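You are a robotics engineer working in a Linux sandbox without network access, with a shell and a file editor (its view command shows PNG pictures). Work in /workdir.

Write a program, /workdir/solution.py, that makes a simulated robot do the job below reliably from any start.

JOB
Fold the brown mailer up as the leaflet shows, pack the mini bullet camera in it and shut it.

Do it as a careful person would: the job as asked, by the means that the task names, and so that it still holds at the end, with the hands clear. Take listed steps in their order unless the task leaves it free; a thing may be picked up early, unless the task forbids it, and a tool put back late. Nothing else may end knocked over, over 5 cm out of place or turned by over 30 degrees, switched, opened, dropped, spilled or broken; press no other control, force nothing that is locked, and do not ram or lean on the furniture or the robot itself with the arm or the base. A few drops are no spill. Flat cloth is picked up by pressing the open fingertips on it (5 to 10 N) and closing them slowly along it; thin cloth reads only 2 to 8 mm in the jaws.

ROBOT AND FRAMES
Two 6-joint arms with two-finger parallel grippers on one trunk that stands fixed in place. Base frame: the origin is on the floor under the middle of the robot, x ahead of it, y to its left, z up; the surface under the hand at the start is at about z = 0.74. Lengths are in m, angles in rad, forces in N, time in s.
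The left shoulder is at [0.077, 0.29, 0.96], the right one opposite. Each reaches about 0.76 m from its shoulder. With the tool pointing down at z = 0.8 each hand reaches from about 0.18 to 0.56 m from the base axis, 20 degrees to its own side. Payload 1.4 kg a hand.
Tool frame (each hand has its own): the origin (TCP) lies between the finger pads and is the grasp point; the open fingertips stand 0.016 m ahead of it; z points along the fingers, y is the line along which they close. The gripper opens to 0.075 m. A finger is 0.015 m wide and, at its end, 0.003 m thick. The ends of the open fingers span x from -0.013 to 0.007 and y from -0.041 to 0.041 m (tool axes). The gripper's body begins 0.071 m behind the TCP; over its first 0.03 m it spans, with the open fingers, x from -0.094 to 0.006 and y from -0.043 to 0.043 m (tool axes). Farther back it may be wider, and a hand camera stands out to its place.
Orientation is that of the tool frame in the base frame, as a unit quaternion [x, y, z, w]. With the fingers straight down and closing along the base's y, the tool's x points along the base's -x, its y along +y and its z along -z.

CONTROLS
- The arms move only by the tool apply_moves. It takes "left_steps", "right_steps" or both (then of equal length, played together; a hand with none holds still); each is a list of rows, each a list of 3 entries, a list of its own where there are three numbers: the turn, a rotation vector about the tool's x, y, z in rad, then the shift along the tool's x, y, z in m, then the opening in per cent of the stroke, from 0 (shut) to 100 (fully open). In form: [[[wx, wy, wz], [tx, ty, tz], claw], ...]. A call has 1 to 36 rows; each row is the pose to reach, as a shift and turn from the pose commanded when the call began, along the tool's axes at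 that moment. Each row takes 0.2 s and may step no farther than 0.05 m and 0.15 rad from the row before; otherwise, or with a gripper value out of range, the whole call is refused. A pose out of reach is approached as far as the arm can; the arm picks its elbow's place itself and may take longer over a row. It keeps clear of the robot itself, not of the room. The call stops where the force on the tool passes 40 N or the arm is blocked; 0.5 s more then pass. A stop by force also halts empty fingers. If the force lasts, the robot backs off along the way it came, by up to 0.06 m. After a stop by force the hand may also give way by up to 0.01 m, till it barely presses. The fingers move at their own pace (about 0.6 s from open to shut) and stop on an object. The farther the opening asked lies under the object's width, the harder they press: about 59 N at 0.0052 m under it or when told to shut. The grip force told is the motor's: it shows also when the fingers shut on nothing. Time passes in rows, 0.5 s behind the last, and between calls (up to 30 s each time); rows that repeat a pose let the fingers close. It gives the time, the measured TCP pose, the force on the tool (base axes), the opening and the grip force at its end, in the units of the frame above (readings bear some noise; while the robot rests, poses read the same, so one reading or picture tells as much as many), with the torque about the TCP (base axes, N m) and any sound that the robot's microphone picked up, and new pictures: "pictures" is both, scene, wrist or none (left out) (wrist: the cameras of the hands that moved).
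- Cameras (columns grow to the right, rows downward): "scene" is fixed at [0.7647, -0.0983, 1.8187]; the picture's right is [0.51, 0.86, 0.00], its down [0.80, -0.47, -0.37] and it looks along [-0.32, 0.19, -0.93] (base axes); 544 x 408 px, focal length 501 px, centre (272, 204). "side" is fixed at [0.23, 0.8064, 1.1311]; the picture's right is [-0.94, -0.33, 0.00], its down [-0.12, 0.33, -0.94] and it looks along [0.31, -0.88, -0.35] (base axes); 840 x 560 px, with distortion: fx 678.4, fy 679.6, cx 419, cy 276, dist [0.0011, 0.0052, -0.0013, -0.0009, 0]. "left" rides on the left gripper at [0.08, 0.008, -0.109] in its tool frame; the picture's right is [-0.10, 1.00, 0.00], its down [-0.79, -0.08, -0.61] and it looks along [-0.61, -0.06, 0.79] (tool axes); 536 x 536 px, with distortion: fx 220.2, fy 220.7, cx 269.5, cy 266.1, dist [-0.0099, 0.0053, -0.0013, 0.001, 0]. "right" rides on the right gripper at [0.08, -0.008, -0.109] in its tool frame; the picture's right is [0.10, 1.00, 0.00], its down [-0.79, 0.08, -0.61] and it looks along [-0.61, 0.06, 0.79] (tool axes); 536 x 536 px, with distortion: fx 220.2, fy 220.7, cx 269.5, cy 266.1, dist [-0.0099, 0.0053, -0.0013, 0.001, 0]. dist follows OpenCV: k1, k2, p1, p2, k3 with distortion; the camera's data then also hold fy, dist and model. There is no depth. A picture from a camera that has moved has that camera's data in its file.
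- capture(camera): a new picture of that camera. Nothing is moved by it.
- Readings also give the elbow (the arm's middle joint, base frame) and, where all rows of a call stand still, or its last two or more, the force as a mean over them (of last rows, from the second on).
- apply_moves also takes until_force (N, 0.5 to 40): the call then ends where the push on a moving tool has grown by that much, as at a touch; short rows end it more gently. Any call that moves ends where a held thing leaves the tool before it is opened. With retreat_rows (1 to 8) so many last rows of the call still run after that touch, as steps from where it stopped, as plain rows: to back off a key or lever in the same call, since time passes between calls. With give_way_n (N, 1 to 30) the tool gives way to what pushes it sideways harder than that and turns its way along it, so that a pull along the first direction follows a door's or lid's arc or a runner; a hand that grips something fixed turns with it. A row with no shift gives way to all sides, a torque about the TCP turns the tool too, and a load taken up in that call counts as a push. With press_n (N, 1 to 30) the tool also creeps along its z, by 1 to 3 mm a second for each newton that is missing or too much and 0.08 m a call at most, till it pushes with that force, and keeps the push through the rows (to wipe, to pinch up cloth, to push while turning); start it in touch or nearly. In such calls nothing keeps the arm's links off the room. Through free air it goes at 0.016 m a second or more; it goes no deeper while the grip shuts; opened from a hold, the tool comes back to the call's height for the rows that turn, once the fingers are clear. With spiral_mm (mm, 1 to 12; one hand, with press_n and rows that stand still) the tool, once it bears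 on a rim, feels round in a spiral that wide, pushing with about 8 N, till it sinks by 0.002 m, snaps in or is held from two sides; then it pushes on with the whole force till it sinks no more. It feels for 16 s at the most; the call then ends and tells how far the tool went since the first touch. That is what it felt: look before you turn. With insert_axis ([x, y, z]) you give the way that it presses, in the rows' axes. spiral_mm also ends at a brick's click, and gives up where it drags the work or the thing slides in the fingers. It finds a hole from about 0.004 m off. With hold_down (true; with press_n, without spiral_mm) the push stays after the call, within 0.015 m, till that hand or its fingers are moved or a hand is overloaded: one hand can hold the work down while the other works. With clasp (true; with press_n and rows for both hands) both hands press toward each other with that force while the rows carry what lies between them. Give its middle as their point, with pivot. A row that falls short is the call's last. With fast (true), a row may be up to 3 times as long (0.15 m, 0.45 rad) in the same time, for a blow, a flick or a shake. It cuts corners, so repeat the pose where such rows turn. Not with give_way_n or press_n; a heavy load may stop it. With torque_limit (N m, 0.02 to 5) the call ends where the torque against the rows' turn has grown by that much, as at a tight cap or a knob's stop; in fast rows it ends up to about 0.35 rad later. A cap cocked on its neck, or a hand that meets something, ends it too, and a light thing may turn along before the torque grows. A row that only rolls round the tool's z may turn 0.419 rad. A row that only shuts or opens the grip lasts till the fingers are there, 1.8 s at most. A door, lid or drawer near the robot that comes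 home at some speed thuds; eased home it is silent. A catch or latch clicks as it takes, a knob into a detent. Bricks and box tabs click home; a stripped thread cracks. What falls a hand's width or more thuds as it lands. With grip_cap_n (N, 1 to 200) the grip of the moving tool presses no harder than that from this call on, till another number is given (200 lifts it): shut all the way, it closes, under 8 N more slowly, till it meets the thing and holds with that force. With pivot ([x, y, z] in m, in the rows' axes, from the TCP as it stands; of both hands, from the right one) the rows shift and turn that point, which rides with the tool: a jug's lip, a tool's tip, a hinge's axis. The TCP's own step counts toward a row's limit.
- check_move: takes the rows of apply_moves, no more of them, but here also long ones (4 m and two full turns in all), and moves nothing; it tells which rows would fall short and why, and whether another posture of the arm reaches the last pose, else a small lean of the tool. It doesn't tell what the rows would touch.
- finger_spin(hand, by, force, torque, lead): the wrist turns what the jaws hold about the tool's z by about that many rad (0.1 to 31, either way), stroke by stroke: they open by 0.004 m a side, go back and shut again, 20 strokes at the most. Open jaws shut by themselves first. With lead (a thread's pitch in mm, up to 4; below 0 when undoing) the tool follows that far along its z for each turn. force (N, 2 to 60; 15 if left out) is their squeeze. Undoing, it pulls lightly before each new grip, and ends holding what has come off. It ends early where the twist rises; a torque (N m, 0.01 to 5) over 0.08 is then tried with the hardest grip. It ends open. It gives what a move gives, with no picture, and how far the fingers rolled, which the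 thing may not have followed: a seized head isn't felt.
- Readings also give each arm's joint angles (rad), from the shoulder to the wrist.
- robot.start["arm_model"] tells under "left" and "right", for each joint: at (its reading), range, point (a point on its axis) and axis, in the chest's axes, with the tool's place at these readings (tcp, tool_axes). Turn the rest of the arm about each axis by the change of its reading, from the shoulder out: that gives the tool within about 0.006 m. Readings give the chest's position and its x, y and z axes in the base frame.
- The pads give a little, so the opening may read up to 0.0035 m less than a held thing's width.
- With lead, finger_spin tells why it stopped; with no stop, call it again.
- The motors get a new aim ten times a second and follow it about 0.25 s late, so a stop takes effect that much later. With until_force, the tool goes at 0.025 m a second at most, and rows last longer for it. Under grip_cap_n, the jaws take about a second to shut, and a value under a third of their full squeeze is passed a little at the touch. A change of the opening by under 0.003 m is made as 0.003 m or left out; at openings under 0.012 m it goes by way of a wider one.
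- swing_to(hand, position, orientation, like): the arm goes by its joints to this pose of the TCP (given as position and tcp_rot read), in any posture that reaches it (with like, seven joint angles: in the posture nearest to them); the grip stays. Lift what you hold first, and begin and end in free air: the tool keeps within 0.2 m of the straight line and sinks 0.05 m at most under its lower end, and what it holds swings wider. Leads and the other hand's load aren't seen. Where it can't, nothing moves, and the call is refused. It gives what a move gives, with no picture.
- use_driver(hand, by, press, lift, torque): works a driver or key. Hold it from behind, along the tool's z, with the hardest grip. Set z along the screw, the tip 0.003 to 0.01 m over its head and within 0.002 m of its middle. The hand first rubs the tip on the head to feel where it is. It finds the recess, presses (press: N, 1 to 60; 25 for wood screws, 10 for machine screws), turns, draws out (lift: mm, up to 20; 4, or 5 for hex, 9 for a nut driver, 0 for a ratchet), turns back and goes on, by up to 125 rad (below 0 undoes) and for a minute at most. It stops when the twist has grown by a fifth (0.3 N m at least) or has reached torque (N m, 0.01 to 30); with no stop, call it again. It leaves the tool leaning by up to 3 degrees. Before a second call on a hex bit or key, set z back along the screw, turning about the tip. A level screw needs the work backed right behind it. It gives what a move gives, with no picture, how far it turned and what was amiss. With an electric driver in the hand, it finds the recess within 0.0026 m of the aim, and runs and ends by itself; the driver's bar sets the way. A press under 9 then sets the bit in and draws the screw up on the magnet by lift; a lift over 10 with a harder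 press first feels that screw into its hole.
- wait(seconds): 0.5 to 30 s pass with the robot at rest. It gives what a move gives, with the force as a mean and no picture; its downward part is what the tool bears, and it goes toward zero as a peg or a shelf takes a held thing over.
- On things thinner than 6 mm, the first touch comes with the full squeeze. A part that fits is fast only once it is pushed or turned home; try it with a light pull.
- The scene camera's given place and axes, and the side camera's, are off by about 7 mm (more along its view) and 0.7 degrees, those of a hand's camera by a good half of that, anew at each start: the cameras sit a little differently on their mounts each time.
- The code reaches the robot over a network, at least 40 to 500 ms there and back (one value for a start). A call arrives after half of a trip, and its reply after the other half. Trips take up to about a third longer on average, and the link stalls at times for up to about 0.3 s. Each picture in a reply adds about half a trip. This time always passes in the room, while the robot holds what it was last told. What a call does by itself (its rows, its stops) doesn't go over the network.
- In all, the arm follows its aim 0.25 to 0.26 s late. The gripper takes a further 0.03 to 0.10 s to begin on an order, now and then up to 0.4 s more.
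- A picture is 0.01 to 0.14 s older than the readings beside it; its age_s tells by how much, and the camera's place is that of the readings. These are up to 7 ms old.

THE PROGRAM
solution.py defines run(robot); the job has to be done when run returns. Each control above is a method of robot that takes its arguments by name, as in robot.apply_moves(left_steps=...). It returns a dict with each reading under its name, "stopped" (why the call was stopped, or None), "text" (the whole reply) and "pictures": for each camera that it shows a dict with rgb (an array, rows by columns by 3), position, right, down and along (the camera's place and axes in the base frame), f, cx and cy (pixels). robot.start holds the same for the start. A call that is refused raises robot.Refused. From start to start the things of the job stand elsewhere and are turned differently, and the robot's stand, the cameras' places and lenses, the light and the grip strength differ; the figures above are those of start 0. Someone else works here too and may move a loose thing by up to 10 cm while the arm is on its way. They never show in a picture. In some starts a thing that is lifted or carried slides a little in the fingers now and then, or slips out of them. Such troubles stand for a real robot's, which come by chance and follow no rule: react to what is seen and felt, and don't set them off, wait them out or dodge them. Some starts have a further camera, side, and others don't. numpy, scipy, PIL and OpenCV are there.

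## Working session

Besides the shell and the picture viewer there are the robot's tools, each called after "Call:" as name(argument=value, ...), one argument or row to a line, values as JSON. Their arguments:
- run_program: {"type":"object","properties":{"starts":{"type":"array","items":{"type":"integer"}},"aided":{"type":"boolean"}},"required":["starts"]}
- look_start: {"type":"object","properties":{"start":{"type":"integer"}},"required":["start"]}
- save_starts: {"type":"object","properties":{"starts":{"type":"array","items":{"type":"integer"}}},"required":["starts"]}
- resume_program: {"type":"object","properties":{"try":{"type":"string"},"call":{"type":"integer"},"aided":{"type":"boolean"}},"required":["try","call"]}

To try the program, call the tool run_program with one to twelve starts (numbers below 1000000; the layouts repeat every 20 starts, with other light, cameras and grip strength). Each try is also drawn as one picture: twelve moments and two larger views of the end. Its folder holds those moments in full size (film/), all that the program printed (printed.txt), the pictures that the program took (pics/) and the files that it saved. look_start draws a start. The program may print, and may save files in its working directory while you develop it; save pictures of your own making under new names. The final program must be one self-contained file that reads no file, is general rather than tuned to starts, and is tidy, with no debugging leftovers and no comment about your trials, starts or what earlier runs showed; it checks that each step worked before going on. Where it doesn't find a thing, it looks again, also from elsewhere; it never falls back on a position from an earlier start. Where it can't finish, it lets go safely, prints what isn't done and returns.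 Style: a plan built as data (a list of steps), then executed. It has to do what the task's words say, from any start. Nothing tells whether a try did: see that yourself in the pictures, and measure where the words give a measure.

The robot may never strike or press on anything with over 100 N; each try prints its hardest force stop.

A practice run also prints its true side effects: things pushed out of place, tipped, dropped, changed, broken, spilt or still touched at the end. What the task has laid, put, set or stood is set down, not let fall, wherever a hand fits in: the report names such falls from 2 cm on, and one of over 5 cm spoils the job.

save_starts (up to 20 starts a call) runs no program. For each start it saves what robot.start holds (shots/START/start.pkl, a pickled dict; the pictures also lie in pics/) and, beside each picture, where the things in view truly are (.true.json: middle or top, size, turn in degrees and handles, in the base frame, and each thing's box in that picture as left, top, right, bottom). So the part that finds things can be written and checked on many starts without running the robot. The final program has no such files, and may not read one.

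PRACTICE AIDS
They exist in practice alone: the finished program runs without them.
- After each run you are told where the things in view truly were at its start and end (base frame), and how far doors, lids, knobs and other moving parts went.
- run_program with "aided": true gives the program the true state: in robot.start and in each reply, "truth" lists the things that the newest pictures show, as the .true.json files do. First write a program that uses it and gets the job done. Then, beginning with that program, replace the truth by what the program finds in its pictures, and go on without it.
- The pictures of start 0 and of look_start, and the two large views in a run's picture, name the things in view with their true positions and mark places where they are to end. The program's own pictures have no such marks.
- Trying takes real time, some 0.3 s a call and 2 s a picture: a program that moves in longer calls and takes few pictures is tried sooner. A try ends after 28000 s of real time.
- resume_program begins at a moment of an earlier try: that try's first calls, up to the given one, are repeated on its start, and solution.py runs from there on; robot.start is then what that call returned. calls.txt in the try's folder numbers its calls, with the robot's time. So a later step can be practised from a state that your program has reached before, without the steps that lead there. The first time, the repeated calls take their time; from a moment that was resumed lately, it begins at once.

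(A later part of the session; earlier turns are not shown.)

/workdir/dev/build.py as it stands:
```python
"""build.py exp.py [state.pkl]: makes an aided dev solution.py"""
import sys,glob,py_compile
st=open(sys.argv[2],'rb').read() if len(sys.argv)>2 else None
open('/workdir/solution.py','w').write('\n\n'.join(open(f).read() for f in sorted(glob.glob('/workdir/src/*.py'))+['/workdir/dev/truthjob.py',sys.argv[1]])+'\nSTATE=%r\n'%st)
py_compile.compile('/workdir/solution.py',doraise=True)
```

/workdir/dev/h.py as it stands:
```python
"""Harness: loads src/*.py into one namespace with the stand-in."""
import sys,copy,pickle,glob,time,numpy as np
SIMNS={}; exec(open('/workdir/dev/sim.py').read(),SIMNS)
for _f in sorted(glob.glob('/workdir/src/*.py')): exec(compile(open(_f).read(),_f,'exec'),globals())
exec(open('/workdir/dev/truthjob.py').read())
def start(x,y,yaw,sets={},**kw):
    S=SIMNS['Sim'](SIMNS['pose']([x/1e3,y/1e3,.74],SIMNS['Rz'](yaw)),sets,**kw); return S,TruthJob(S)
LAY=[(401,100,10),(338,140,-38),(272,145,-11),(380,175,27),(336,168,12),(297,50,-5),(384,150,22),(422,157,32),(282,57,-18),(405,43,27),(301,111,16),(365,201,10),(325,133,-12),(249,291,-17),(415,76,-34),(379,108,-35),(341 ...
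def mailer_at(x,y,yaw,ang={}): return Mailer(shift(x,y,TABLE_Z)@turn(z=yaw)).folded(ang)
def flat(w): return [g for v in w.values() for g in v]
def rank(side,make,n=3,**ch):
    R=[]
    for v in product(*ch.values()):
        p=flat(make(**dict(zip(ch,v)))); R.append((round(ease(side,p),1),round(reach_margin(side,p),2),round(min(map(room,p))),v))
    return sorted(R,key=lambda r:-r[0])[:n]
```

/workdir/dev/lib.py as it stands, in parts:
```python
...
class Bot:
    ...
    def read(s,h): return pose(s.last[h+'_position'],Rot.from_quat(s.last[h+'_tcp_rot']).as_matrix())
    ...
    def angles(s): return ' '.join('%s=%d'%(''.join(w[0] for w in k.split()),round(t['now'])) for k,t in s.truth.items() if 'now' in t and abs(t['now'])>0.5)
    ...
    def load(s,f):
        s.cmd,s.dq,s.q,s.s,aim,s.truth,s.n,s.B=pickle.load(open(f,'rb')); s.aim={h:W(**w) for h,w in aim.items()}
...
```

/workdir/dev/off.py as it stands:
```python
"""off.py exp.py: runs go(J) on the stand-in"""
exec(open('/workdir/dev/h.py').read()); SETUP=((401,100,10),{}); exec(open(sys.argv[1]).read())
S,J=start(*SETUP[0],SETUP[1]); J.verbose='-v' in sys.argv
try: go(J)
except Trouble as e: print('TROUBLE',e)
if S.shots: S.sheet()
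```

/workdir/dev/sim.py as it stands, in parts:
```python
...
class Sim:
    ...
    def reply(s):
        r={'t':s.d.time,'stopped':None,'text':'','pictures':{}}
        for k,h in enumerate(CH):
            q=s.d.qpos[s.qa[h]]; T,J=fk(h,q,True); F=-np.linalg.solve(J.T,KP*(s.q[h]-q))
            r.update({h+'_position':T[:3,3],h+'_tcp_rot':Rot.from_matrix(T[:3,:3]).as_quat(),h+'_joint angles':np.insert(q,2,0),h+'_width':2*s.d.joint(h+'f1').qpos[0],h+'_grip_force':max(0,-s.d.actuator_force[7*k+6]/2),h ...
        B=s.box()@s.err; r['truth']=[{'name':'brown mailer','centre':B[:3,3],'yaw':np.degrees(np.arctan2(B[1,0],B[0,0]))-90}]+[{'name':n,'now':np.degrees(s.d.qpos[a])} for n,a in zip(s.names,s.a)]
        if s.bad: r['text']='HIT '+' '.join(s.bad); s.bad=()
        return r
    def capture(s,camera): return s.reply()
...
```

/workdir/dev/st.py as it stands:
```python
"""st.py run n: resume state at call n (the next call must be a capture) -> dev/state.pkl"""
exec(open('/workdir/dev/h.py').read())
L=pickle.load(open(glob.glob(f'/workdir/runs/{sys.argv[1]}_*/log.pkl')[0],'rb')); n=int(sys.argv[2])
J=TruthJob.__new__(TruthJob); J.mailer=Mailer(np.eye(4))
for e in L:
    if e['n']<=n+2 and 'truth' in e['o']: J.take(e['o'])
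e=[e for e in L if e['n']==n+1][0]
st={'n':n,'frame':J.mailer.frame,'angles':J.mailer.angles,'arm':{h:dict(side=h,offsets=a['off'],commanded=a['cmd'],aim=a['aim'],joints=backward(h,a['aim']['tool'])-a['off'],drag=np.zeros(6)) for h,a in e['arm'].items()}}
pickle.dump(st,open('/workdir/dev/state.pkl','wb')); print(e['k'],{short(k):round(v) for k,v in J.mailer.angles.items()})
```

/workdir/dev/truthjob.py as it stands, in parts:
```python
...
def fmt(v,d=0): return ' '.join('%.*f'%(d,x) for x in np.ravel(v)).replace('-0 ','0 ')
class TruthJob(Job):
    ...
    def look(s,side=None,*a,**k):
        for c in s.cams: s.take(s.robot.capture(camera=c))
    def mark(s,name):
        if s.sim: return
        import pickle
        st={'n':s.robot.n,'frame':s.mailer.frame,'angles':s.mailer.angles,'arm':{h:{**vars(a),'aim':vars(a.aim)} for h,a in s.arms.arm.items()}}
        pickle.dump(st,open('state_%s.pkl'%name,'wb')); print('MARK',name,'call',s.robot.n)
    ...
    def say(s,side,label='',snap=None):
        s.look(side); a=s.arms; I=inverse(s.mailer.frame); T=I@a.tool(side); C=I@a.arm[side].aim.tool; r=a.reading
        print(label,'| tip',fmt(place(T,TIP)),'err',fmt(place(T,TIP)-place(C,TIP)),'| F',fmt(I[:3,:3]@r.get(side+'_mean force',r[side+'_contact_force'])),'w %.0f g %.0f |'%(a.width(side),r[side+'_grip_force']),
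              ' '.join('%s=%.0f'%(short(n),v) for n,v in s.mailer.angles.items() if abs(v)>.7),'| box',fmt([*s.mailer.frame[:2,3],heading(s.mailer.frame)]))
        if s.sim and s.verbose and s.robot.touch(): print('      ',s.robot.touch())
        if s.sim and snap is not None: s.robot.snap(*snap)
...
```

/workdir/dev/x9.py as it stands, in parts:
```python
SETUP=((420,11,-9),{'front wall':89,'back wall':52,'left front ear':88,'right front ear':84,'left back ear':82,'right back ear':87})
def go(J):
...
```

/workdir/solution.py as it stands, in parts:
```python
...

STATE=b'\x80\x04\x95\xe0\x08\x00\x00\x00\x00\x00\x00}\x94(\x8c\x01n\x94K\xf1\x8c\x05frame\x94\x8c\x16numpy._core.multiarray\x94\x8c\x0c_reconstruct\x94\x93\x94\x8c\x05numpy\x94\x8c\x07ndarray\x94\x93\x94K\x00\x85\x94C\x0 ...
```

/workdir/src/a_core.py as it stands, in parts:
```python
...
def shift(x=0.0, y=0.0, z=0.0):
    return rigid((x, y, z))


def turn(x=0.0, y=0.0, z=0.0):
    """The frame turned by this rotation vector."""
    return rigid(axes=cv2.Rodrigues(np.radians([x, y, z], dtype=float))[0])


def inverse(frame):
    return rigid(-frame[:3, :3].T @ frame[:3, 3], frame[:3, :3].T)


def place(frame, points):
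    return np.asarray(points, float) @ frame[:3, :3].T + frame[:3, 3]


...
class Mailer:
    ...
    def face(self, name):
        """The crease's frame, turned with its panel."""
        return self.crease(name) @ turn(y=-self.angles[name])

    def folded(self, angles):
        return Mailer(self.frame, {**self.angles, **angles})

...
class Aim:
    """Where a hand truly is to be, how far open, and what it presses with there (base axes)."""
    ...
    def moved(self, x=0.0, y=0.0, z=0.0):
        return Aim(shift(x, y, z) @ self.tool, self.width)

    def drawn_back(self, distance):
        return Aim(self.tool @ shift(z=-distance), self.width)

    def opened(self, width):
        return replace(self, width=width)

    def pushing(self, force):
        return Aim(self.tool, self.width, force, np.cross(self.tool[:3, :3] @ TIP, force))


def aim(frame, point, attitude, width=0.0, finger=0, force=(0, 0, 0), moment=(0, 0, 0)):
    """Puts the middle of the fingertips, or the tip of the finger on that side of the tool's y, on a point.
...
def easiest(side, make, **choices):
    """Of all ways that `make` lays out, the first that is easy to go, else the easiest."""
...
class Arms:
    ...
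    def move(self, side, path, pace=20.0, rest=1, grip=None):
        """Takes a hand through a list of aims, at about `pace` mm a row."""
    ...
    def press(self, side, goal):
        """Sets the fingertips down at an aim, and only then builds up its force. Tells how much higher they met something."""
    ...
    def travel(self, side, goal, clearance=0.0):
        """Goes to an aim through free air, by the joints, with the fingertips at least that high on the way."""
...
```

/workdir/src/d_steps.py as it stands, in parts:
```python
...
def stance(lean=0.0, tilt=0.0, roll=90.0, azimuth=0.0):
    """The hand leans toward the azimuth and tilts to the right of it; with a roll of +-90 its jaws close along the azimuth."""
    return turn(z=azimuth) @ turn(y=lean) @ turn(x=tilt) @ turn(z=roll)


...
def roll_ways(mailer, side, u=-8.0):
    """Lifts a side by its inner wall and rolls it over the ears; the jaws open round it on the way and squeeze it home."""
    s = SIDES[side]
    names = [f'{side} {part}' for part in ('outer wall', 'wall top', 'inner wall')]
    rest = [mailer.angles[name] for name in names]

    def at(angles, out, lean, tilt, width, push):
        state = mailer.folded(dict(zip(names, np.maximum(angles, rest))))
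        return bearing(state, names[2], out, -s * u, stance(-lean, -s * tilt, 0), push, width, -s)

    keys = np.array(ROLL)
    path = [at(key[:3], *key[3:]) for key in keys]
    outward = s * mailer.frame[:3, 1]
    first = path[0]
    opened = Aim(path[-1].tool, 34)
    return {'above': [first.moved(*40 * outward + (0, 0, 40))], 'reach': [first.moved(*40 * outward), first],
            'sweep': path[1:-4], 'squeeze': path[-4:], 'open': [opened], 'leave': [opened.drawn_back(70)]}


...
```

```bash
cd /workdir && cat > dev/g1.py <<'E'
exec(open('/workdir/dev/h.py').read())
R={}
for run in ('037','039','040','041','042'):
    L=pickle.load(open(glob.glob(f'runs/{run}_*/log.pkl')[0],'rb'))
    for e in L:
        T={t['name'].replace('brown mailer ',''):t for t in e['o'].get('truth',[])}
        if run=='042' and e['n']==250: 
            for k in('brown mailer','inside','left inner wall','left wall top','left front ear'): print(T.get(k))
        if all(k in T for k in('brown mailer','left outer wall','left wall top','left inner wall')):
            b=T['brown mailer']; F=shift(*np.multiply(b['centre'],1000)-(0,0,1.4))@turn(z=b['yaw']+90)
            M=Mailer(F).folded({k:t['now'] for k,t in T.items() if 'now' in t})
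            row=[M.angles[f'left {k}'] for k in('outer wall','wall top','inner wall')]
            for k,h in(('outer wall',29),('wall top',3.35),('inner wall',28.75)):
                row+=list(place(inverse(M.face('left '+k)),np.multiply(T['left '+k]['centre'],1000))[[0,2]]-(h,0))
            R[(run,e['n'])]=row
for k,r in R.items(): print(k,fmt(r,1))
E
python dev/g1.py | awk 'NR<6 || NR%2==0' | cut -c1-420
```

```text
{'name': 'brown mailer', 'centre': [0.421, 0.009, 0.741], 'size': [0.186, 0.108, 0.003], 'yaw': -99.0, 'tilt': 0, 'foot_top_z': [0.74, 0.743]}
None
{'name': 'brown mailer left inner wall', 'centre': [0.435, 0.092, 0.774], 'handles': [[0.434, 0.09, 0.753]], 'moves': 'turns', 'axis': [0.99, -0.16, 0.0], 'pivot': [0.435, 0.096, 0.802], 'now': 104.6, 'shut_open': [90.0, 0.0]}
{'name': 'brown mailer left wall top', 'centre': [0.436, 0.099, 0.801], 'moves': 'turns', 'axis': [0.99, -0.16, 0.0], 'pivot': [0.436, 0.102, 0.8], 'now': 69.3, 'shut_open': [90.0, 0.0]}
{'name': 'brown mailer left front ear', 'centre': [0.404, 0.104, 0.771], 'handles': [[0.422, 0.101, 0.768]], 'moves': 'turns', 'axis': [0.07, -0.01, -1.0], 'pivot': [0.38, 0.107, 0.771], 'now': 89.5, 'shut_open': [90.0, 0.0]}
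('037', 183) 0.2 0.8 -0.0 0.3 0.9 0.4 0.7 0.7 0.2
('037', 193) 0.1 0.8 -0.0 0.9 -0.1 0.1 -0.2 0.5 -0.7
('037', 195) 0.5 0.8 -0.0 -0.9 17.8 -1.4 22.5 -1.8 26.7
('037', 197) 0.5 0.8 -0.0 -0.9 17.8 -1.4 22.5 -1.8 27.7
('037', 199) 12.5 6.7 6.0 -0.5 -0.2 -0.5 -0.5 -0.5 -0.9
('037', 201) 23.8 39.0 12.6 0.7 1.1 1.2 1.1 0.5 1.1
('037', 203) 24.3 38.8 12.1 0.7 0.8 0.9 0.7 0.1 0.9
('037', 205) 82.7 31.9 8.2 -0.8 0.4 -0.2 1.0 -0.6 0.5
('037', 207) 90.4 59.6 12.0 1.0 -0.3 -0.1 -0.4 0.2 -0.8
('037', 209) 90.4 59.6 12.0 1.0 -0.3 -0.1 -0.4 0.2 -0.8
('037', 211) 86.3 93.5 17.5 1.1 -0.1 0.3 -0.1 -0.3 -0.6
('037', 213) 87.6 88.5 49.2 1.0 0.2 0.0 -0.8 -0.9 -0.6
('037', 215) 87.6 88.6 49.1 1.0 0.2 0.0 -0.8 -0.9 -0.6
('037', 224) 89.6 84.4 44.3 1.0 0.1 0.2 -0.6 -1.1 -0.6
('039', 195) 0.1 0.8 -0.0 0.9 -0.1 0.1 -0.2 0.5 -0.7
('039', 197) 0.5 0.8 -0.0 -1.9 17.8 -1.4 22.5 -1.8 27.7
('039', 199) 0.5 0.8 -0.0 -1.9 17.8 -1.3 23.5 -1.8 27.7
('039', 201) 12.8 6.8 6.1 -0.5 -0.3 -0.2 0.1 -1.0 -0.1
('039', 203) 21.6 42.4 12.6 0.3 1.3 1.4 0.9 0.4 1.2
('039', 205) 22.0 42.4 12.1 0.3 1.1 1.1 0.6 0.0 1.0
('039', 207) 77.7 37.2 8.5 -0.3 -0.2 -0.8 -0.1 -0.9 0.0
('039', 209) 90.4 62.5 11.6 1.0 -0.1 0.8 -0.1 -0.5 -0.4
('039', 211) 90.4 62.6 11.6 1.0 -0.1 0.8 -0.1 -0.5 -0.5
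('039', 213) 90.3 68.9 48.4 1.0 -0.1 0.8 -0.5 -0.9 -0.6
('039', 215) 90.3 70.4 83.8 1.0 -0.1 0.8 -0.7 -0.5 -0.6
('039', 217) 90.3 70.4 83.8 1.0 -0.1 0.8 -0.7 -0.5 -0.6
('039', 219) 90.2 69.8 104.4 1.0 -0.0 0.0 -0.9 -0.3 0.1
('039', 221) 90.0 69.2 110.9 0.0 -0.1 -0.1 0.1 0.6 0.2
('039', 223) 90.0 69.2 110.9 0.0 -0.1 -0.1 0.1 0.6 0.2
('039', 225) 51.5 39.1 60.4 0.0 -1.2 -0.7 -0.2 -0.9 -0.5
('039', 227) 51.2 39.1 59.9 0.0 -1.0 -0.6 0.1 -0.6 -0.1
('040', 223) 90.0 69.2 110.9 0.0 -0.1 -0.1 0.1 0.6 0.2
('040', 225) 89.3 64.0 105.6 -0.0 0.3 0.5 0.8 -0.1 -0.3
('040', 227) 90.3 64.8 115.0 -0.0 -0.2 0.5 0.7 0.1 -0.7
('040', 229) 90.3 64.8 115.0 -0.0 -0.2 0.5 0.7 0.1 -0.7
('040', 231) 90.3 64.8 115.0 1.0 -0.2 0.9 -0.2 -0.9 -0.8
('040', 233) 90.3 65.2 114.7 1.0 -0.1 0.9 -0.3 -1.0 0.1
('040', 235) 90.3 65.2 114.6 1.0 -0.1 0.9 -0.3 -1.0 0.2
('040', 237) 90.2 66.0 113.9 1.0 -0.2 1.0 -0.3 -1.0 0.3
('040', 239) 90.2 66.1 113.8 1.0 -0.2 1.0 -0.3 -1.1 0.3
('040', 241) 90.2 66.1 113.8 1.0 -0.2 1.0 -0.3 -1.1 0.3
('040', 243) 90.2 65.4 114.5 -0.0 -0.2 1.0 -0.2 0.0 0.3
('040', 245) 90.0 64.0 112.3 1.0 -0.1 0.3 -0.5 -0.7 -0.1
('040', 247) 90.0 63.9 112.3 1.0 -0.1 0.3 -0.5 -0.7 -0.1
('040', 249) 51.7 39.2 68.0 -0.5 -0.6 0.1 0.6 -0.1 0.5
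('041', 226) 89.5 84.0 44.3 1.0 0.2 0.3 -0.6 -0.9 -0.4
('041', 228) 89.5 82.4 44.3 1.0 0.2 0.3 -0.5 -0.6 -0.8
('041', 230) 89.5 81.2 43.4 1.0 0.2 0.3 -0.4 -1.1 -0.5
('041', 232) 89.5 80.9 59.2 1.0 0.2 0.3 -0.4 -0.9 -0.1
('041', 234) 89.5 80.9 59.2 1.0 0.2 0.3 -0.4 -0.9 -0.1
('041', 236) 89.5 81.0 68.3 1.0 0.2 0.3 -0.4 -0.8 0.3
('041', 238) 89.4 81.8 82.9 1.0 0.2 0.4 -0.4 -0.5 -0.5
('041', 240) 89.4 81.9 82.8 1.0 0.2 0.4 -0.4 -0.5 -0.5
('042', 242) 89.7 69.6 107.0 0.0 -0.7 0.1 0.2 0.6 0.7
('042', 244) 89.7 69.6 107.0 0.0 -0.7 0.1 0.2 0.6 0.7
('042', 246) 89.7 69.6 107.0 0.0 -0.7 0.1 0.2 0.6 0.7
('042', 248) 90.0 68.8 111.3 1.0 -0.9 0.4 -0.7 -0.3 0.0
('042', 250) 89.6 69.3 104.6 1.0 -0.7 -0.3 -1.0 -1.1 -0.2
('042', 252) 89.6 69.4 104.5 1.0 -0.7 -0.3 -1.0 -1.2 -0.2
('042', 254) 88.9 69.1 95.0 1.0 -0.3 0.3 -0.7 -1.0 -0.0
('042', 256) 51.3 49.5 63.1 -0.6 -0.3 -0.7 -0.5 -0.8 0.6
('042', 258) 51.2 49.5 63.1 -0.6 -0.2 -0.6 -0.4 -0.7 0.6
```

```bash
cd /workdir && python dev/st.py 042 247
cat > dev/x11.py <<'E'
def go(J):
    A=J.arms; a=A.arm['left'].aim
    up=a.moved(z=16).opened(15)
    A.move('left',[a.opened(15)],rest=2); A.move('left',[up],pace=8); J.say('left','up')
    A.move('left',[up.opened(0)],rest=4,grip=25); J.say('left','grip')
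    for dz,F in((-2,14),(-4,20),(-6,25),(-8,30),(-10,34)):
        A.move('left',[up.opened(0).moved(z=dz).pushing(np.array([0,0,-F]))],pace=4); J.say('left','down')
    A.move('left',[a.opened(0).moved(z=4)],rest=2); J.say('left','slack')
    A.move('left',[a.opened(34)]); J.say('left','open')
    A.move('left',[a.opened(34).drawn_back(70)]); J.say('left','free')
E
python dev/build.py dev/x11.py dev/state.pkl
```

```text
capture {'f': 0, 'fw': 86, 'bw': 92, 'l': -1, 'tf': 0, 'lfe': 90, 'lbe': 0, 'low': 90, 'lwt': 69, 'liw': 111, 'llw': -8, 'rfe': 86, 'rbe': 86, 'row': 1, 'rwt': 0, 'riw': 0, 'rlw': 0}
```

Call:
resume_program(
  try="042_start0",
  call=247,
  aided=true,
)

```text
start 0: the program ran to its end; ended at 335 s after 31 calls; force stops 0; side effects: mailer right back ear is still touched; picture: runs/043_start0/film.png
truly, at the start (base frame, m): brown mailer middle [0.401, 0.1, 0.741], turned -80.0 degrees; mini bullet camera middle [0.537, -0.235, 0.761], turned 145.0 degrees; brown mailer inside top [0.405, 0.101, 0.743], turned -80.0 degrees; brown mailer front wall middle [0.319, 0.086, 0.741], turned to 0.0 degrees (shut 90.0, open 0.0); brown mailer left front ear middle [0.301, 0.199, 0.741], turned to -0.0 degrees (shut 90.0, open 0.0); brown mailer left outer wall middle [0.38, 0.221, 0.741], turned to -0.0 degrees (shut 90.0, open 0.0); brown mailer right front ear middle [0.339, -0.025, 0.741], turned to -0.0 degrees (shut 90.0, open 0.0); brown mailer left wall top middle [0.375, 0.253, 0.741], turned to 0.0 degrees (shut 90.0, open 0.0); brown mailer back wall middle [0.483, 0.114, 0.741], turned to -0.0 degrees (shut 90.0, open 0.0); brown mailer left inner wall middle [0.369, 0.284, 0.741], turned to 0.0 degrees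 (shut 90.0, open 0.0); brown mailer right outer wall middle [0.421, -0.02, 0.741], turned to -0.0 degrees (shut 90.0, open 0.0); brown mailer left back ear middle [0.462, 0.226, 0.741], turned to 0.0 degrees (shut 90.0, open 0.0); brown mailer right wall top middle [0.427, -0.052, 0.741], turned to 0.0 degrees (shut 90.0, open 0.0); brown mailer right back ear middle [0.5, 0.002, 0.741], turned to 0.0 degrees (shut 90.0, open 0.0); brown mailer right inner wall middle [0.432, -0.084, 0.741], turned to 0.0 degrees (shut 90.0, open 0.0); brown mailer lid middle [0.563, 0.128, 0.741], turned to -0.0 degrees (shut 90.0, open 0.0)
truly, at the end (base frame, m): brown mailer middle [0.421, 0.009, 0.742], turned -99.0 degrees; mini bullet camera middle [0.537, -0.235, 0.761], turned 145.0 degrees; brown mailer right back ear middle [0.435, -0.086, 0.769], turned to 85.5 degrees (shut 90.0, open 0.0); brown mailer right front ear middle [0.374, -0.076, 0.771], turned to 85.8 degrees (shut 90.0, open 0.0); brown mailer right outer wall middle [0.401, -0.112, 0.742], turned to 0.8 degrees (shut 90.0, open 0.0); brown mailer left wall top middle [0.435, 0.098, 0.801], turned to 70.1 degrees (shut 90.0, open 0.0); brown mailer left front ear middle [0.403, 0.103, 0.771], turned to 89.5 degrees (shut 90.0, open 0.0); brown mailer right wall top middle [0.396, -0.143, 0.742], turned to 0.2 degrees (shut 90.0, open 0.0); brown mailer left inner wall middle [0.435, 0.095, 0.774], turned to 108.8 degrees (shut 90.0, open 0.0); brown mailer right lid wing middle [0.455, -0.101, 0.853], turned to 0.2 degrees (shut 90.0, open 0.0); brown mailer left outer wall middle [0.436, 0.101, 0.771], turned to 89.8 degrees (shut 90.0, open 0.0); brown mailer right inner wall middle [0.39, -0.175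, 0.743], turned to 0.2 degrees (shut 90.0, open 0.0); brown mailer back wall middle [0.473, 0.001, 0.771], turned to 91.5 degrees (shut 90.0, open 0.0); brown mailer front wall middle [0.365, 0.018, 0.77], turned to 86.1 degrees (shut 90.0, open 0.0); brown mailer left lid wing middle [0.491, 0.102, 0.853], turned to -7.9 degrees (shut 90.0, open 0.0); brown mailer lid middle [0.472, 0.001, 0.852], turned to -0.9 degrees (shut 90.0, open 0.0)
truly, parts that move: brown mailer front wall turns from 90 (shut) to 0 (open) degrees: 0 at the start, 0 to 86.6 on the way, 86.1 at the end; brown mailer left front ear turns from 90 (shut) to 0 (open) degrees: -0 at the start, -0 to 89.5 on the way, 89.5 at the end; brown mailer left outer wall turns from 90 (shut) to 0 (open) degrees: -0 at the start, -0 to 90 on the way, 89.8 at the end; brown mailer right front ear turns from 90 (shut) to 0 (open) degrees: -0 at the start, -0 to 85.8 on the way, 85.8 at the end; brown mailer left wall top turns from 90 (shut) to 0 (open) degrees: 0 at the start, 0 to 70.8 on the way, 70.1 at the end; brown mailer back wall turns from 90 (shut) to 0 (open) degrees: -0 at the start, -0 to 91.5 on the way, 91.5 at the end; brown mailer left inner wall turns from 90 (shut) to 0 (open) degrees: 0 at the start, 0 to 111.3 on the way, 108.8 at the end; brown mailer right outer wall turns from 90 (shut) to 0 (open) degrees: -0 at the start, -0 to 0.8 on the way, 0.8 at the end
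up | tip -4 88 29 err 0 -3 -3 | F -1 0 -2 w 16 g 1 | fw=86 bw=92 l=-1 lfe=90 low=89 lwt=69 liw=102 llw=-8 rfe=86 rbe=86 row=1 | box 421 9 -9
grip | tip -4 89 30 err 0 -2 -2 | F 1 -1 -0 w 9 g 32 | fw=86 bw=92 l=-1 lfe=90 low=90 lwt=69 liw=111 llw=-8 rfe=86 rbe=86 row=1 | box 421 9 -9
down | tip -8 90 27 err -4 -1 -3 | F 0 0 14 w 9 g 32 | fw=86 bw=92 l=-1 lfe=90 low=90 lwt=69 liw=111 llw=-8 rfe=86 rbe=86 row=1 | box 421 9 -9
down | tip -12 92 23 err -8 1 -5 | F -2 1 24 w 9 g 31 | fw=86 bw=92 l=-1 lfe=90 low=90 lwt=69 liw=111 llw=-8 rfe=86 rbe=86 row=1 | box 421 9 -9
down | tip -14 94 20 err -10 3 -6 | F -1 0 28 w 9 g 32 | fw=86 bw=92 l=-1 lfe=90 low=90 lwt=69 liw=111 llw=-8 rfe=86 rbe=86 row=1 | box 421 9 -9
down | tip -14 94 20 err -10 3 -4 | F 0 0 32 w 9 g 32 | fw=86 bw=92 l=-1 lfe=90 low=90 lwt=70 liw=110 llw=-8 rfe=86 rbe=86 row=1 | box 421 9 -9
down | tip -15 95 18 err -11 4 -4 | F -1 0 36 w 9 g 32 | fw=86 bw=92 l=-1 lfe=90 low=90 lwt=70 liw=110 llw=-8 rfe=86 rbe=86 row=1 | box 421 9 -9
slack | tip -4 90 27 err 0 -1 7 | F -5 1 8 w 9 g 32 | fw=86 bw=92 l=-1 lfe=90 low=90 lwt=71 liw=109 llw=-8 rfe=86 rbe=86 row=1 | box 421 9 -9
open | tip -6 91 15 err -2 0 -1 | F 0 0 0 w 34 g 0 | fw=86 bw=92 l=-1 lfe=90 low=90 lwt=70 liw=109 llw=-8 rfe=86 rbe=86 row=1 | box 421 9 -9
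free | tip -42 91 75 err -1 0 -0 | F 0 1 -1 w 34 g 0 | fw=86 bw=92 l=-1 lfe=90 low=90 lwt=70 liw=109 llw=-8 rfe=86 rbe=86 row=1 | box 421 9 -9
```

```bash
cd /workdir && python dev/st.py 043 276; tail -3 runs/043_start0/calls.txt
cat > dev/x11.py <<'E'
def go(J):
    A=J.arms; J.look()
    def at(F,u=0): return aim(J.mailer.frame,(u,88,63),stance(-20,0,90),force=(0,0,-F))
    A.travel('left',at(0).moved(z=30)); 
    h=A.press('left',at(5)); J.say('left','on %.1f'%h)
    for F in (10,15,20,26,32):
        A.move('left',[replace(at(F),tool=shift(z=h)@at(F).tool)],pace=4); J.say('left','down',None)
    A.move('left',[at(0),at(0).moved(z=40)]); J.say('left','free')
E
python dev/build.py dev/x11.py dev/state.pkl
```

```text
capture {'f': 0, 'fw': 86, 'bw': 92, 'l': -1, 'tf': 0, 'lfe': 90, 'lbe': 0, 'low': 90, 'lwt': 70, 'liw': 109, 'llw': -8, 'rfe': 86, 'rbe': 86, 'row': 1, 'rwt': 0, 'riw': 0, 'rlw': 0}
276 334.5 s apply_moves
277 334.6 s capture
278 334.8 s capture
```

Call:
resume_program(
  try="043_start0",
  call=276,
  aided=true,
)

```text
start 0: the program ran to its end; ended at 354 s after 26 calls; force stops 0; side effects: mailer right back ear is still touched; picture: runs/044_start0/film.png
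truly, at the start (base frame, m): brown mailer middle [0.401, 0.1, 0.741], turned -80.0 degrees; mini bullet camera middle [0.537, -0.235, 0.761], turned 145.0 degrees; brown mailer inside top [0.405, 0.101, 0.743], turned -80.0 degrees; brown mailer front wall middle [0.319, 0.086, 0.741], turned to 0.0 degrees (shut 90.0, open 0.0); brown mailer left front ear middle [0.301, 0.199, 0.741], turned to -0.0 degrees (shut 90.0, open 0.0); brown mailer left outer wall middle [0.38, 0.221, 0.741], turned to -0.0 degrees (shut 90.0, open 0.0); brown mailer right front ear middle [0.339, -0.025, 0.741], turned to -0.0 degrees (shut 90.0, open 0.0); brown mailer left wall top middle [0.375, 0.253, 0.741], turned to 0.0 degrees (shut 90.0, open 0.0); brown mailer back wall middle [0.483, 0.114, 0.741], turned to -0.0 degrees (shut 90.0, open 0.0); brown mailer left inner wall middle [0.369, 0.284, 0.741], turned to 0.0 degrees (shut 90.0, open 0.0); brown mailer right outer wall middle [0.421, -0.02, 0.741], turned to -0.0 degrees (shut 90.0, open 0.0); brown mailer left back ear middle [0.462, 0.226, 0.741], turned to 0.0 degrees (shut 90.0, open 0.0); brown mailer right wall top middle [0.427, -0.052, 0.741], turned to 0.0 degrees (shut 90.0, open 0.0); brown mailer right back ear middle [0.5, 0.002, 0.741], turned to 0.0 degrees (shut 90.0, open 0.0); brown mailer right inner wall middle [0.432, -0.084, 0.741], turned to 0.0 degrees (shut 90.0, open 0.0); brown mailer lid middle [0.563, 0.128, 0.741], turned to -0.0 degrees (shut 90.0, open 0.0)
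truly, at the end (base frame, m): brown mailer middle [0.42, 0.009, 0.742], turned -99.0 degrees; mini bullet camera middle [0.537, -0.235, 0.761], turned 145.0 degrees; brown mailer right back ear middle [0.435, -0.086, 0.768], turned to 85.2 degrees (shut 90.0, open 0.0); brown mailer right front ear middle [0.373, -0.076, 0.771], turned to 85.8 degrees (shut 90.0, open 0.0); brown mailer right outer wall middle [0.4, -0.112, 0.742], turned to 0.8 degrees (shut 90.0, open 0.0); brown mailer left wall top middle [0.435, 0.098, 0.801], turned to 71.3 degrees (shut 90.0, open 0.0); brown mailer left lid wing middle [0.491, 0.102, 0.853], turned to -7.9 degrees (shut 90.0, open 0.0); brown mailer right wall top middle [0.395, -0.143, 0.742], turned to 0.2 degrees (shut 90.0, open 0.0); brown mailer right lid wing middle [0.455, -0.101, 0.853], turned to 0.2 degrees (shut 90.0, open 0.0); brown mailer left inner wall middle [0.435, 0.095, 0.773], turned to 107.6 degrees (shut 90.0, open 0.0); brown mailer left outer wall middle [0.436, 0.101, 0.771], turned to 89.8 degrees (shut 90.0, open 0.0); brown mailer left front ear middle [0.404, 0.103, 0.771], turned to 89.5 degrees (shut 90.0, open 0.0); brown mailer right inner wall middle [0.39, -0.175, 0.743], turned to 0.2 degrees (shut 90.0, open 0.0); brown mailer back wall middle [0.473, 0.0, 0.771], turned to 91.5 degrees (shut 90.0, open 0.0); brown mailer lid middle [0.472, 0.001, 0.852], turned to -0.9 degrees (shut 90.0, open 0.0); brown mailer front wall middle [0.365, 0.018, 0.77], turned to 86.1 degrees (shut 90.0, open 0.0)
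truly, parts that move: brown mailer front wall turns from 90 (shut) to 0 (open) degrees: 0 at the start, 0 to 86.1 on the way, 86.1 at the end; brown mailer left front ear turns from 90 (shut) to 0 (open) degrees: -0 at the start, -0 to 89.5 on the way, 89.5 at the end; brown mailer left outer wall turns from 90 (shut) to 0 (open) degrees: -0 at the start, -0 to 90 on the way, 89.8 at the end; brown mailer right front ear turns from 90 (shut) to 0 (open) degrees: -0 at the start, -0 to 85.8 on the way, 85.8 at the end; brown mailer left wall top turns from 90 (shut) to 0 (open) degrees: 0 at the start, 0 to 73 on the way, 71.3 at the end; brown mailer back wall turns from 90 (shut) to 0 (open) degrees: -0 at the start, -0 to 91.6 on the way, 91.5 at the end; brown mailer left inner wall turns from 90 (shut) to 0 (open) degrees: 0 at the start, 0 to 111.3 on the way, 107.6 at the end; brown mailer right outer wall turns from 90 (shut) to 0 (open) degrees: -0 at the start, -0 to 0.8 on the way, 0.8 at the end
on -7.8 | tip 0 89 57 err 0 1 2 | F -3 1 10 w 0 g 22 | fw=86 bw=92 l=-1 lfe=90 low=90 lwt=70 liw=108 llw=-8 rfe=86 rbe=85 row=1 | box 421 9 -9
down | tip -1 90 57 err -1 2 1 | F 0 0 15 w 0 g 22 | fw=86 bw=92 l=-1 lfe=90 low=90 lwt=71 liw=108 llw=-8 rfe=86 rbe=85 row=1 | box 421 9 -9
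down | tip -3 91 55 err -3 3 0 | F -1 1 19 w 0 g 22 | fw=86 bw=92 l=-1 lfe=90 low=90 lwt=72 liw=107 llw=-8 rfe=86 rbe=85 row=1 | box 421 9 -9
down | tip -8 93 50 err -8 5 -6 | F -2 0 21 w 0 g 21 | fw=86 bw=92 l=-1 lfe=90 low=90 lwt=72 liw=107 llw=-8 rfe=86 rbe=85 row=1 | box 421 9 -9
down | tip -8 94 49 err -8 6 -7 | F 0 0 26 w 0 g 22 | fw=86 bw=92 l=-1 lfe=89 low=90 lwt=73 liw=106 llw=-8 rfe=86 rbe=85 row=1 | box 421 9 -9
down | tip -8 94 48 err -9 6 -8 | F 0 0 32 w 0 g 22 | fw=86 bw=92 l=-1 lfe=89 low=90 lwt=73 liw=106 llw=-8 rfe=86 rbe=85 row=1 | box 420 9 -9
free | tip 2 88 102 err 2 0 -1 | F 0 0 -1 w 0 g 21 | fw=86 bw=92 l=-1 lfe=90 low=90 lwt=71 liw=108 llw=-8 rfe=86 rbe=85 row=1 | box 420 9 -9
```

```bash
cd /workdir && python dev/st.py 044 300; tail -3 runs/044_start0/calls.txt
cat > dev/x11.py <<'E'
def go(J):
    A=J.arms; J.look()
    def eye(tilt,v,z,roll): return aim(J.mailer.frame,(-5,v,z),stance(-8,tilt,roll),75)
    w=easiest('left',lambda roll:{'a':[eye(0,45,90,roll),eye(0,45,12,roll)]},roll=(-90,))['a']
    print('cam',fmt(place(inverse(J.mailer.frame)@w[1].tool,(80,8,-109))))
    A.travel('left',w[0],90); A.move('left',[w[1]]); J.robot.capture(camera='left'); J.say('left','eye')
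    A.move('left',[w[0]])
    def at(F,u=0): return aim(J.mailer.frame,(u,82,63),stance(-12,0,-90),force=(0,0,-F))
    A.travel('left',at(0).moved(z=30)); 
    h=A.press('left',at(5)); J.say('left','on %.1f'%h)
    for F in (15,25,35):
        A.move('left',[replace(at(F),tool=shift(z=h)@at(F).tool)],pace=4); J.say('left','down',None)
    A.move('left',[at(0),at(0).moved(z=40)]); J.say('left','free')
SETUP=((421,9,-9),{})
E
python dev/off.py dev/x11.py | head -3; python dev/build.py dev/x11.py dev/state.pkl
```

```text
capture {'f': 0, 'fw': 86, 'bw': 92, 'l': -1, 'tf': 0, 'lfe': 90, 'lbe': 0, 'low': 90, 'lwt': 71, 'liw': 108, 'llw': -8, 'rfe': 86, 'rbe': 85, 'row': 1, 'rwt': 0, 'riw': 0, 'rlw': 0}
300 353.6 s apply_moves
301 353.7 s capture
302 353.9 s capture
cam -14 127 137
eye | tip -7 45 10 err -2 0 -2 | F 1 -1 2 w 75 g 0 |  | box 421 9 -9
on -9.2 | tip -13 87 38 err -13 5 -15 | F 1 0 3 w -3 g 36 |  | box 421 9 -9
```

```bash
cd /workdir && sed -i 's/roll=(-90,)/roll=(90,)/; s/stance(-12,0,-90),force/stance(-12,0,90),force/' dev/x11.py && python dev/off.py dev/x11.py | head -2; python dev/build.py dev/x11.py dev/state.pkl
```

```text
cam -30 -37 135
eye | tip -6 45 10 err -1 0 -2 | F 1 0 3 w 75 g 0 |  | box 421 9 -9
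```

Call:
resume_program(
  try="044_start0",
  call=300,
  aided=true,
)

```text
start 0: the program ran to its end; ended at 356 s after 4 calls; force stops 0; side effects: mailer right back ear is still touched; picture: runs/045_start0/film.png
truly, at the start (base frame, m): brown mailer middle [0.401, 0.1, 0.741], turned -80.0 degrees; mini bullet camera middle [0.537, -0.235, 0.761], turned 145.0 degrees; brown mailer inside top [0.405, 0.101, 0.743], turned -80.0 degrees; brown mailer front wall middle [0.319, 0.086, 0.741], turned to 0.0 degrees (shut 90.0, open 0.0); brown mailer left front ear middle [0.301, 0.199, 0.741], turned to -0.0 degrees (shut 90.0, open 0.0); brown mailer left outer wall middle [0.38, 0.221, 0.741], turned to -0.0 degrees (shut 90.0, open 0.0); brown mailer right front ear middle [0.339, -0.025, 0.741], turned to -0.0 degrees (shut 90.0, open 0.0); brown mailer left wall top middle [0.375, 0.253, 0.741], turned to 0.0 degrees (shut 90.0, open 0.0); brown mailer back wall middle [0.483, 0.114, 0.741], turned to -0.0 degrees (shut 90.0, open 0.0); brown mailer left inner wall middle [0.369, 0.284, 0.741], turned to 0.0 degrees (shut 90.0, open 0.0); brown mailer right outer wall middle [0.421, -0.02, 0.741], turned to -0.0 degrees (shut 90.0, open 0.0); brown mailer left back ear middle [0.462, 0.226, 0.741], turned to 0.0 degrees (shut 90.0, open 0.0); brown mailer right wall top middle [0.427, -0.052, 0.741], turned to 0.0 degrees (shut 90.0, open 0.0); brown mailer right back ear middle [0.5, 0.002, 0.741], turned to 0.0 degrees (shut 90.0, open 0.0); brown mailer right inner wall middle [0.432, -0.084, 0.741], turned to 0.0 degrees (shut 90.0, open 0.0); brown mailer lid middle [0.563, 0.128, 0.741], turned to -0.0 degrees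 (shut 90.0, open 0.0)
truly, at the end (base frame, m): brown mailer middle [0.421, 0.009, 0.744], turned -100.0 degrees; mini bullet camera middle [0.537, -0.235, 0.761], turned 145.0 degrees; brown mailer right back ear middle [0.434, -0.087, 0.768], turned to 84.8 degrees (shut 90.0, open 0.0); brown mailer right front ear middle [0.373, -0.077, 0.771], turned to 85.8 degrees (shut 90.0, open 0.0); brown mailer left wall top middle [0.436, 0.096, 0.806], turned to 71.1 degrees (shut 90.0, open 0.0); brown mailer right outer wall middle [0.4, -0.112, 0.742], turned to 1.8 degrees (shut 90.0, open 0.0); brown mailer left inner wall middle [0.435, 0.093, 0.779], turned to 107.8 degrees (shut 90.0, open 0.0); brown mailer left front ear middle [0.404, 0.102, 0.776], turned to 89.5 degrees (shut 90.0, open 0.0); brown mailer left outer wall middle [0.436, 0.1, 0.776], turned to 89.8 degrees (shut 90.0, open 0.0); brown mailer right wall top middle [0.395, -0.144, 0.742], turned to 0.2 degrees (shut 90.0, open 0.0); brown mailer right lid wing middle [0.454, -0.105, 0.852], turned to 0.2 degrees (shut 90.0, open 0.0); brown mailer front wall middle [0.365, 0.018, 0.773], turned to 86.1 degrees (shut 90.0, open 0.0); brown mailer left lid wing middle [0.491, 0.098, 0.858], turned to -7.9 degrees (shut 90.0, open 0.0); brown mailer lid middle [0.471, -0.003, 0.855], turned to -0.9 degrees (shut 90.0, open 0.0); brown mailer right inner wall middle [0.389, -0.175, 0.742], turned to 0.2 degrees (shut 90.0, open 0.0); brown mailer back wall middle [0.473, -0.001, 0.773], turned to 91.6 degrees (shut 90.0, open 0.0)
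truly, parts that move: brown mailer front wall turns from 90 (shut) to 0 (open) degrees: 0 at the start, 0 to 86.1 on the way, 86.1 at the end; brown mailer left front ear turns from 90 (shut) to 0 (open) degrees: -0 at the start, -0 to 89.5 on the way, 89.5 at the end; brown mailer left outer wall turns from 90 (shut) to 0 (open) degrees: -0 at the start, -0 to 89.8 on the way, 89.8 at the end; brown mailer right front ear turns from 90 (shut) to 0 (open) degrees: -0 at the start, -0 to 85.8 on the way, 85.8 at the end; brown mailer left wall top turns from 90 (shut) to 0 (open) degrees: 0 at the start, 0 to 73 on the way, 71.1 at the end; brown mailer back wall turns from 90 (shut) to 0 (open) degrees: -0 at the start, -0 to 91.6 on the way, 91.6 at the end; brown mailer left inner wall turns from 90 (shut) to 0 (open) degrees: 0 at the start, 0 to 108.9 on the way, 107.8 at the end; brown mailer right outer wall turns from 90 (shut) to 0 (open) degrees: -0 at the start, -0 to 1.8 on the way, 1.8 at the end
cam -30 -37 135
TROUBLE the left arm was stopped: ['left hand out of reach, approached as far as the arm can: row 2 (row 2: the arm would meet the other arm; short by 0.021 m and 0.0 rad)']
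```

```bash
cd /workdir && python - <<'E'
s=open('dev/x11.py').read()
s=s.replace("    def eye(","""    r=A.arm['right'].aim; r=Aim(r.tool,0)
    A.move('right',[r]); A.move('right',[r.opened(26)],rest=2); A.move('right',[r.opened(26).drawn_back(60)]); A.travel('right',r.opened(26).drawn_back(60).moved(-20,-130,50)); J.say('right','gone'); J.mark('one')
    def eye(""")
open('dev/x11.py','w').write(s)
E
python dev/build.py dev/x11.py dev/state.pkl
```

```text
(no output)
```

Call:
resume_program(
  try="044_start0",
  call=300,
  aided=true,
)

```text
start 0: the program ran to its end; ended at 364 s after 10 calls; force stops 0; side effects: none; picture: runs/046_start0/film.png
truly, at the start (base frame, m): brown mailer middle [0.401, 0.1, 0.741], turned -80.0 degrees; mini bullet camera middle [0.537, -0.235, 0.761], turned 145.0 degrees; brown mailer inside top [0.405, 0.101, 0.743], turned -80.0 degrees; brown mailer front wall middle [0.319, 0.086, 0.741], turned to 0.0 degrees (shut 90.0, open 0.0); brown mailer left front ear middle [0.301, 0.199, 0.741], turned to -0.0 degrees (shut 90.0, open 0.0); brown mailer left outer wall middle [0.38, 0.221, 0.741], turned to -0.0 degrees (shut 90.0, open 0.0); brown mailer right front ear middle [0.339, -0.025, 0.741], turned to -0.0 degrees (shut 90.0, open 0.0); brown mailer left wall top middle [0.375, 0.253, 0.741], turned to 0.0 degrees (shut 90.0, open 0.0); brown mailer back wall middle [0.483, 0.114, 0.741], turned to -0.0 degrees (shut 90.0, open 0.0); brown mailer left inner wall middle [0.369, 0.284, 0.741], turned to 0.0 degrees (shut 90.0, open 0.0); brown mailer right outer wall middle [0.421, -0.02, 0.741], turned to -0.0 degrees (shut 90.0, open 0.0); brown mailer left back ear middle [0.462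, 0.226, 0.741], turned to 0.0 degrees (shut 90.0, open 0.0); brown mailer right wall top middle [0.427, -0.052, 0.741], turned to 0.0 degrees (shut 90.0, open 0.0); brown mailer right back ear middle [0.5, 0.002, 0.741], turned to 0.0 degrees (shut 90.0, open 0.0); brown mailer right inner wall middle [0.432, -0.084, 0.741], turned to 0.0 degrees (shut 90.0, open 0.0); brown mailer lid middle [0.563, 0.128, 0.741], turned to -0.0 degrees (shut 90.0, open 0.0)
truly, at the end (base frame, m): brown mailer middle [0.435, 0.01, 0.741], turned -106.0 degrees; mini bullet camera middle [0.537, -0.235, 0.761], turned 145.0 degrees; brown mailer inside top [0.439, 0.009, 0.743], turned -106.0 degrees; brown mailer left wall top middle [0.46, 0.096, 0.801], turned to 70.5 degrees (shut 90.0, open 0.0); brown mailer left inner wall middle [0.459, 0.093, 0.773], turned to 108.4 degrees (shut 90.0, open 0.0); brown mailer left outer wall middle [0.461, 0.099, 0.771], turned to 89.8 degrees (shut 90.0, open 0.0); brown mailer back wall middle [0.486, -0.005, 0.771], turned to 91.4 degrees (shut 90.0, open 0.0); brown mailer left front ear middle [0.429, 0.105, 0.771], turned to 89.5 degrees (shut 90.0, open 0.0); brown mailer front wall middle [0.381, 0.025, 0.77], turned to 86.1 degrees (shut 90.0, open 0.0); brown mailer lid middle [0.484, -0.004, 0.852], turned to 0.5 degrees (shut 90.0, open 0.0); brown mailer left lid wing middle [0.515, 0.094, 0.853], turned to -7.9 degrees (shut 90.0, open 0.0); brown mailer right front ear middle [0.379, -0.069, 0.771], turned to 85.8 degrees (shut 90.0, open 0.0); brown mailer right back ear middle [0.438, -0.087, 0.769], turned to 85.0 degrees (shut 90.0, open 0.0); brown mailer tuck flap middle [0.481, -0.004, 0.93], turned to 0.4 degrees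 (shut 90.0, open 0.0); brown mailer right lid wing middle [0.455, -0.104, 0.853], turned to 0.2 degrees (shut 90.0, open 0.0); brown mailer right inner wall middle [0.383, -0.17, 0.743], turned to 0.2 degrees (shut 90.0, open 0.0)
truly, parts that move: brown mailer front wall turns from 90 (shut) to 0 (open) degrees: 0 at the start, 0 to 86.1 on the way, 86.1 at the end; brown mailer left front ear turns from 90 (shut) to 0 (open) degrees: -0 at the start, -0 to 89.5 on the way, 89.5 at the end; brown mailer left outer wall turns from 90 (shut) to 0 (open) degrees: -0 at the start, -0 to 89.8 on the way, 89.8 at the end; brown mailer right front ear turns from 90 (shut) to 0 (open) degrees: -0 at the start, -0 to 85.8 on the way, 85.8 at the end; brown mailer left wall top turns from 90 (shut) to 0 (open) degrees: 0 at the start, 0 to 71.4 on the way, 70.5 at the end; brown mailer back wall turns from 90 (shut) to 0 (open) degrees: -0 at the start, -0 to 91.5 on the way, 91.4 at the end; brown mailer left inner wall turns from 90 (shut) to 0 (open) degrees: 0 at the start, 0 to 108.4 on the way, 108.4 at the end; brown mailer right outer wall turns from 90 (shut) to 0 (open) degrees: -0 at the start, -0 to 0.8 on the way, 0.8 at the end
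gone | tip -11 -225 125 err 0 1 -2 | F 1 1 -0 w 26 g 0 | fw=86 bw=92 l=-1 lfe=90 low=90 lwt=71 liw=108 llw=-8 rfe=86 rbe=85 row=1 | box 420 9 -10
MARK one call 308
cam -30 -37 135
TROUBLE the left arm was stopped: stopped in row 5 (left hand): the arm was blocked (forearm on something outside); the commanded pose is now the measured one
```

```bash
cd /workdir
cat > dev/x11.py <<'E'
def go(J):
    A=J.arms; J.look()
    def at(F,u=0): return aim(J.mailer.frame,(u,82,63),stance(-26,0,90),force=(0,0,-F))
    A.travel('left',at(0).moved(z=25)); 
    h=A.press('left',at(5)); J.say('left','on %.1f'%h)
    for F in (15,25,35):
        A.move('left',[replace(at(F),tool=shift(z=h)@at(F).tool)],pace=4); J.say('left','down',None)
    A.move('left',[at(0),at(0).moved(z=40)]); J.say('left','free')
    e=aim(J.mailer.frame,(-22,55,28),stance(-30,0,90),40)
    A.move('left',[e.moved(z=55),e]); J.robot.capture(camera='left'); J.say('left','eye')
    A.move('left',[e.moved(z=55)])
SETUP=((421,9,-9),{'back wall':90})
E
python dev/off.py dev/x11.py | cut -c1-200; python dev/build.py dev/x11.py runs/046_start0/state_one.pkl
```

```text
on -9.2 | tip -22 91 32 err -22 9 -21 | F 0 1 3 w -3 g 36 | bw=90 | box 421 9 -9
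down | tip -62 106 4 err -62 24 -50 | F 1 1 5 w -3 g 35 | bw=90 | box 421 9 -9
down | tip -62 106 4 err -62 24 -50 | F 1 0 16 w -3 g 34 | bw=90 | box 421 9 -9
down | tip -62 106 4 err -62 24 -50 | F 3 0 25 w -3 g 33 | bw=90 | box 421 9 -9
free | tip 6 83 104 err 2 3 1 | F 0 1 -4 w -3 g 36 | bw=90 | box 418 12 -8
eye | tip -23 55 28 err -1 0 -0 | F 1 1 4 w 40 g 0 | bw=90 | box 418 12 -8
```

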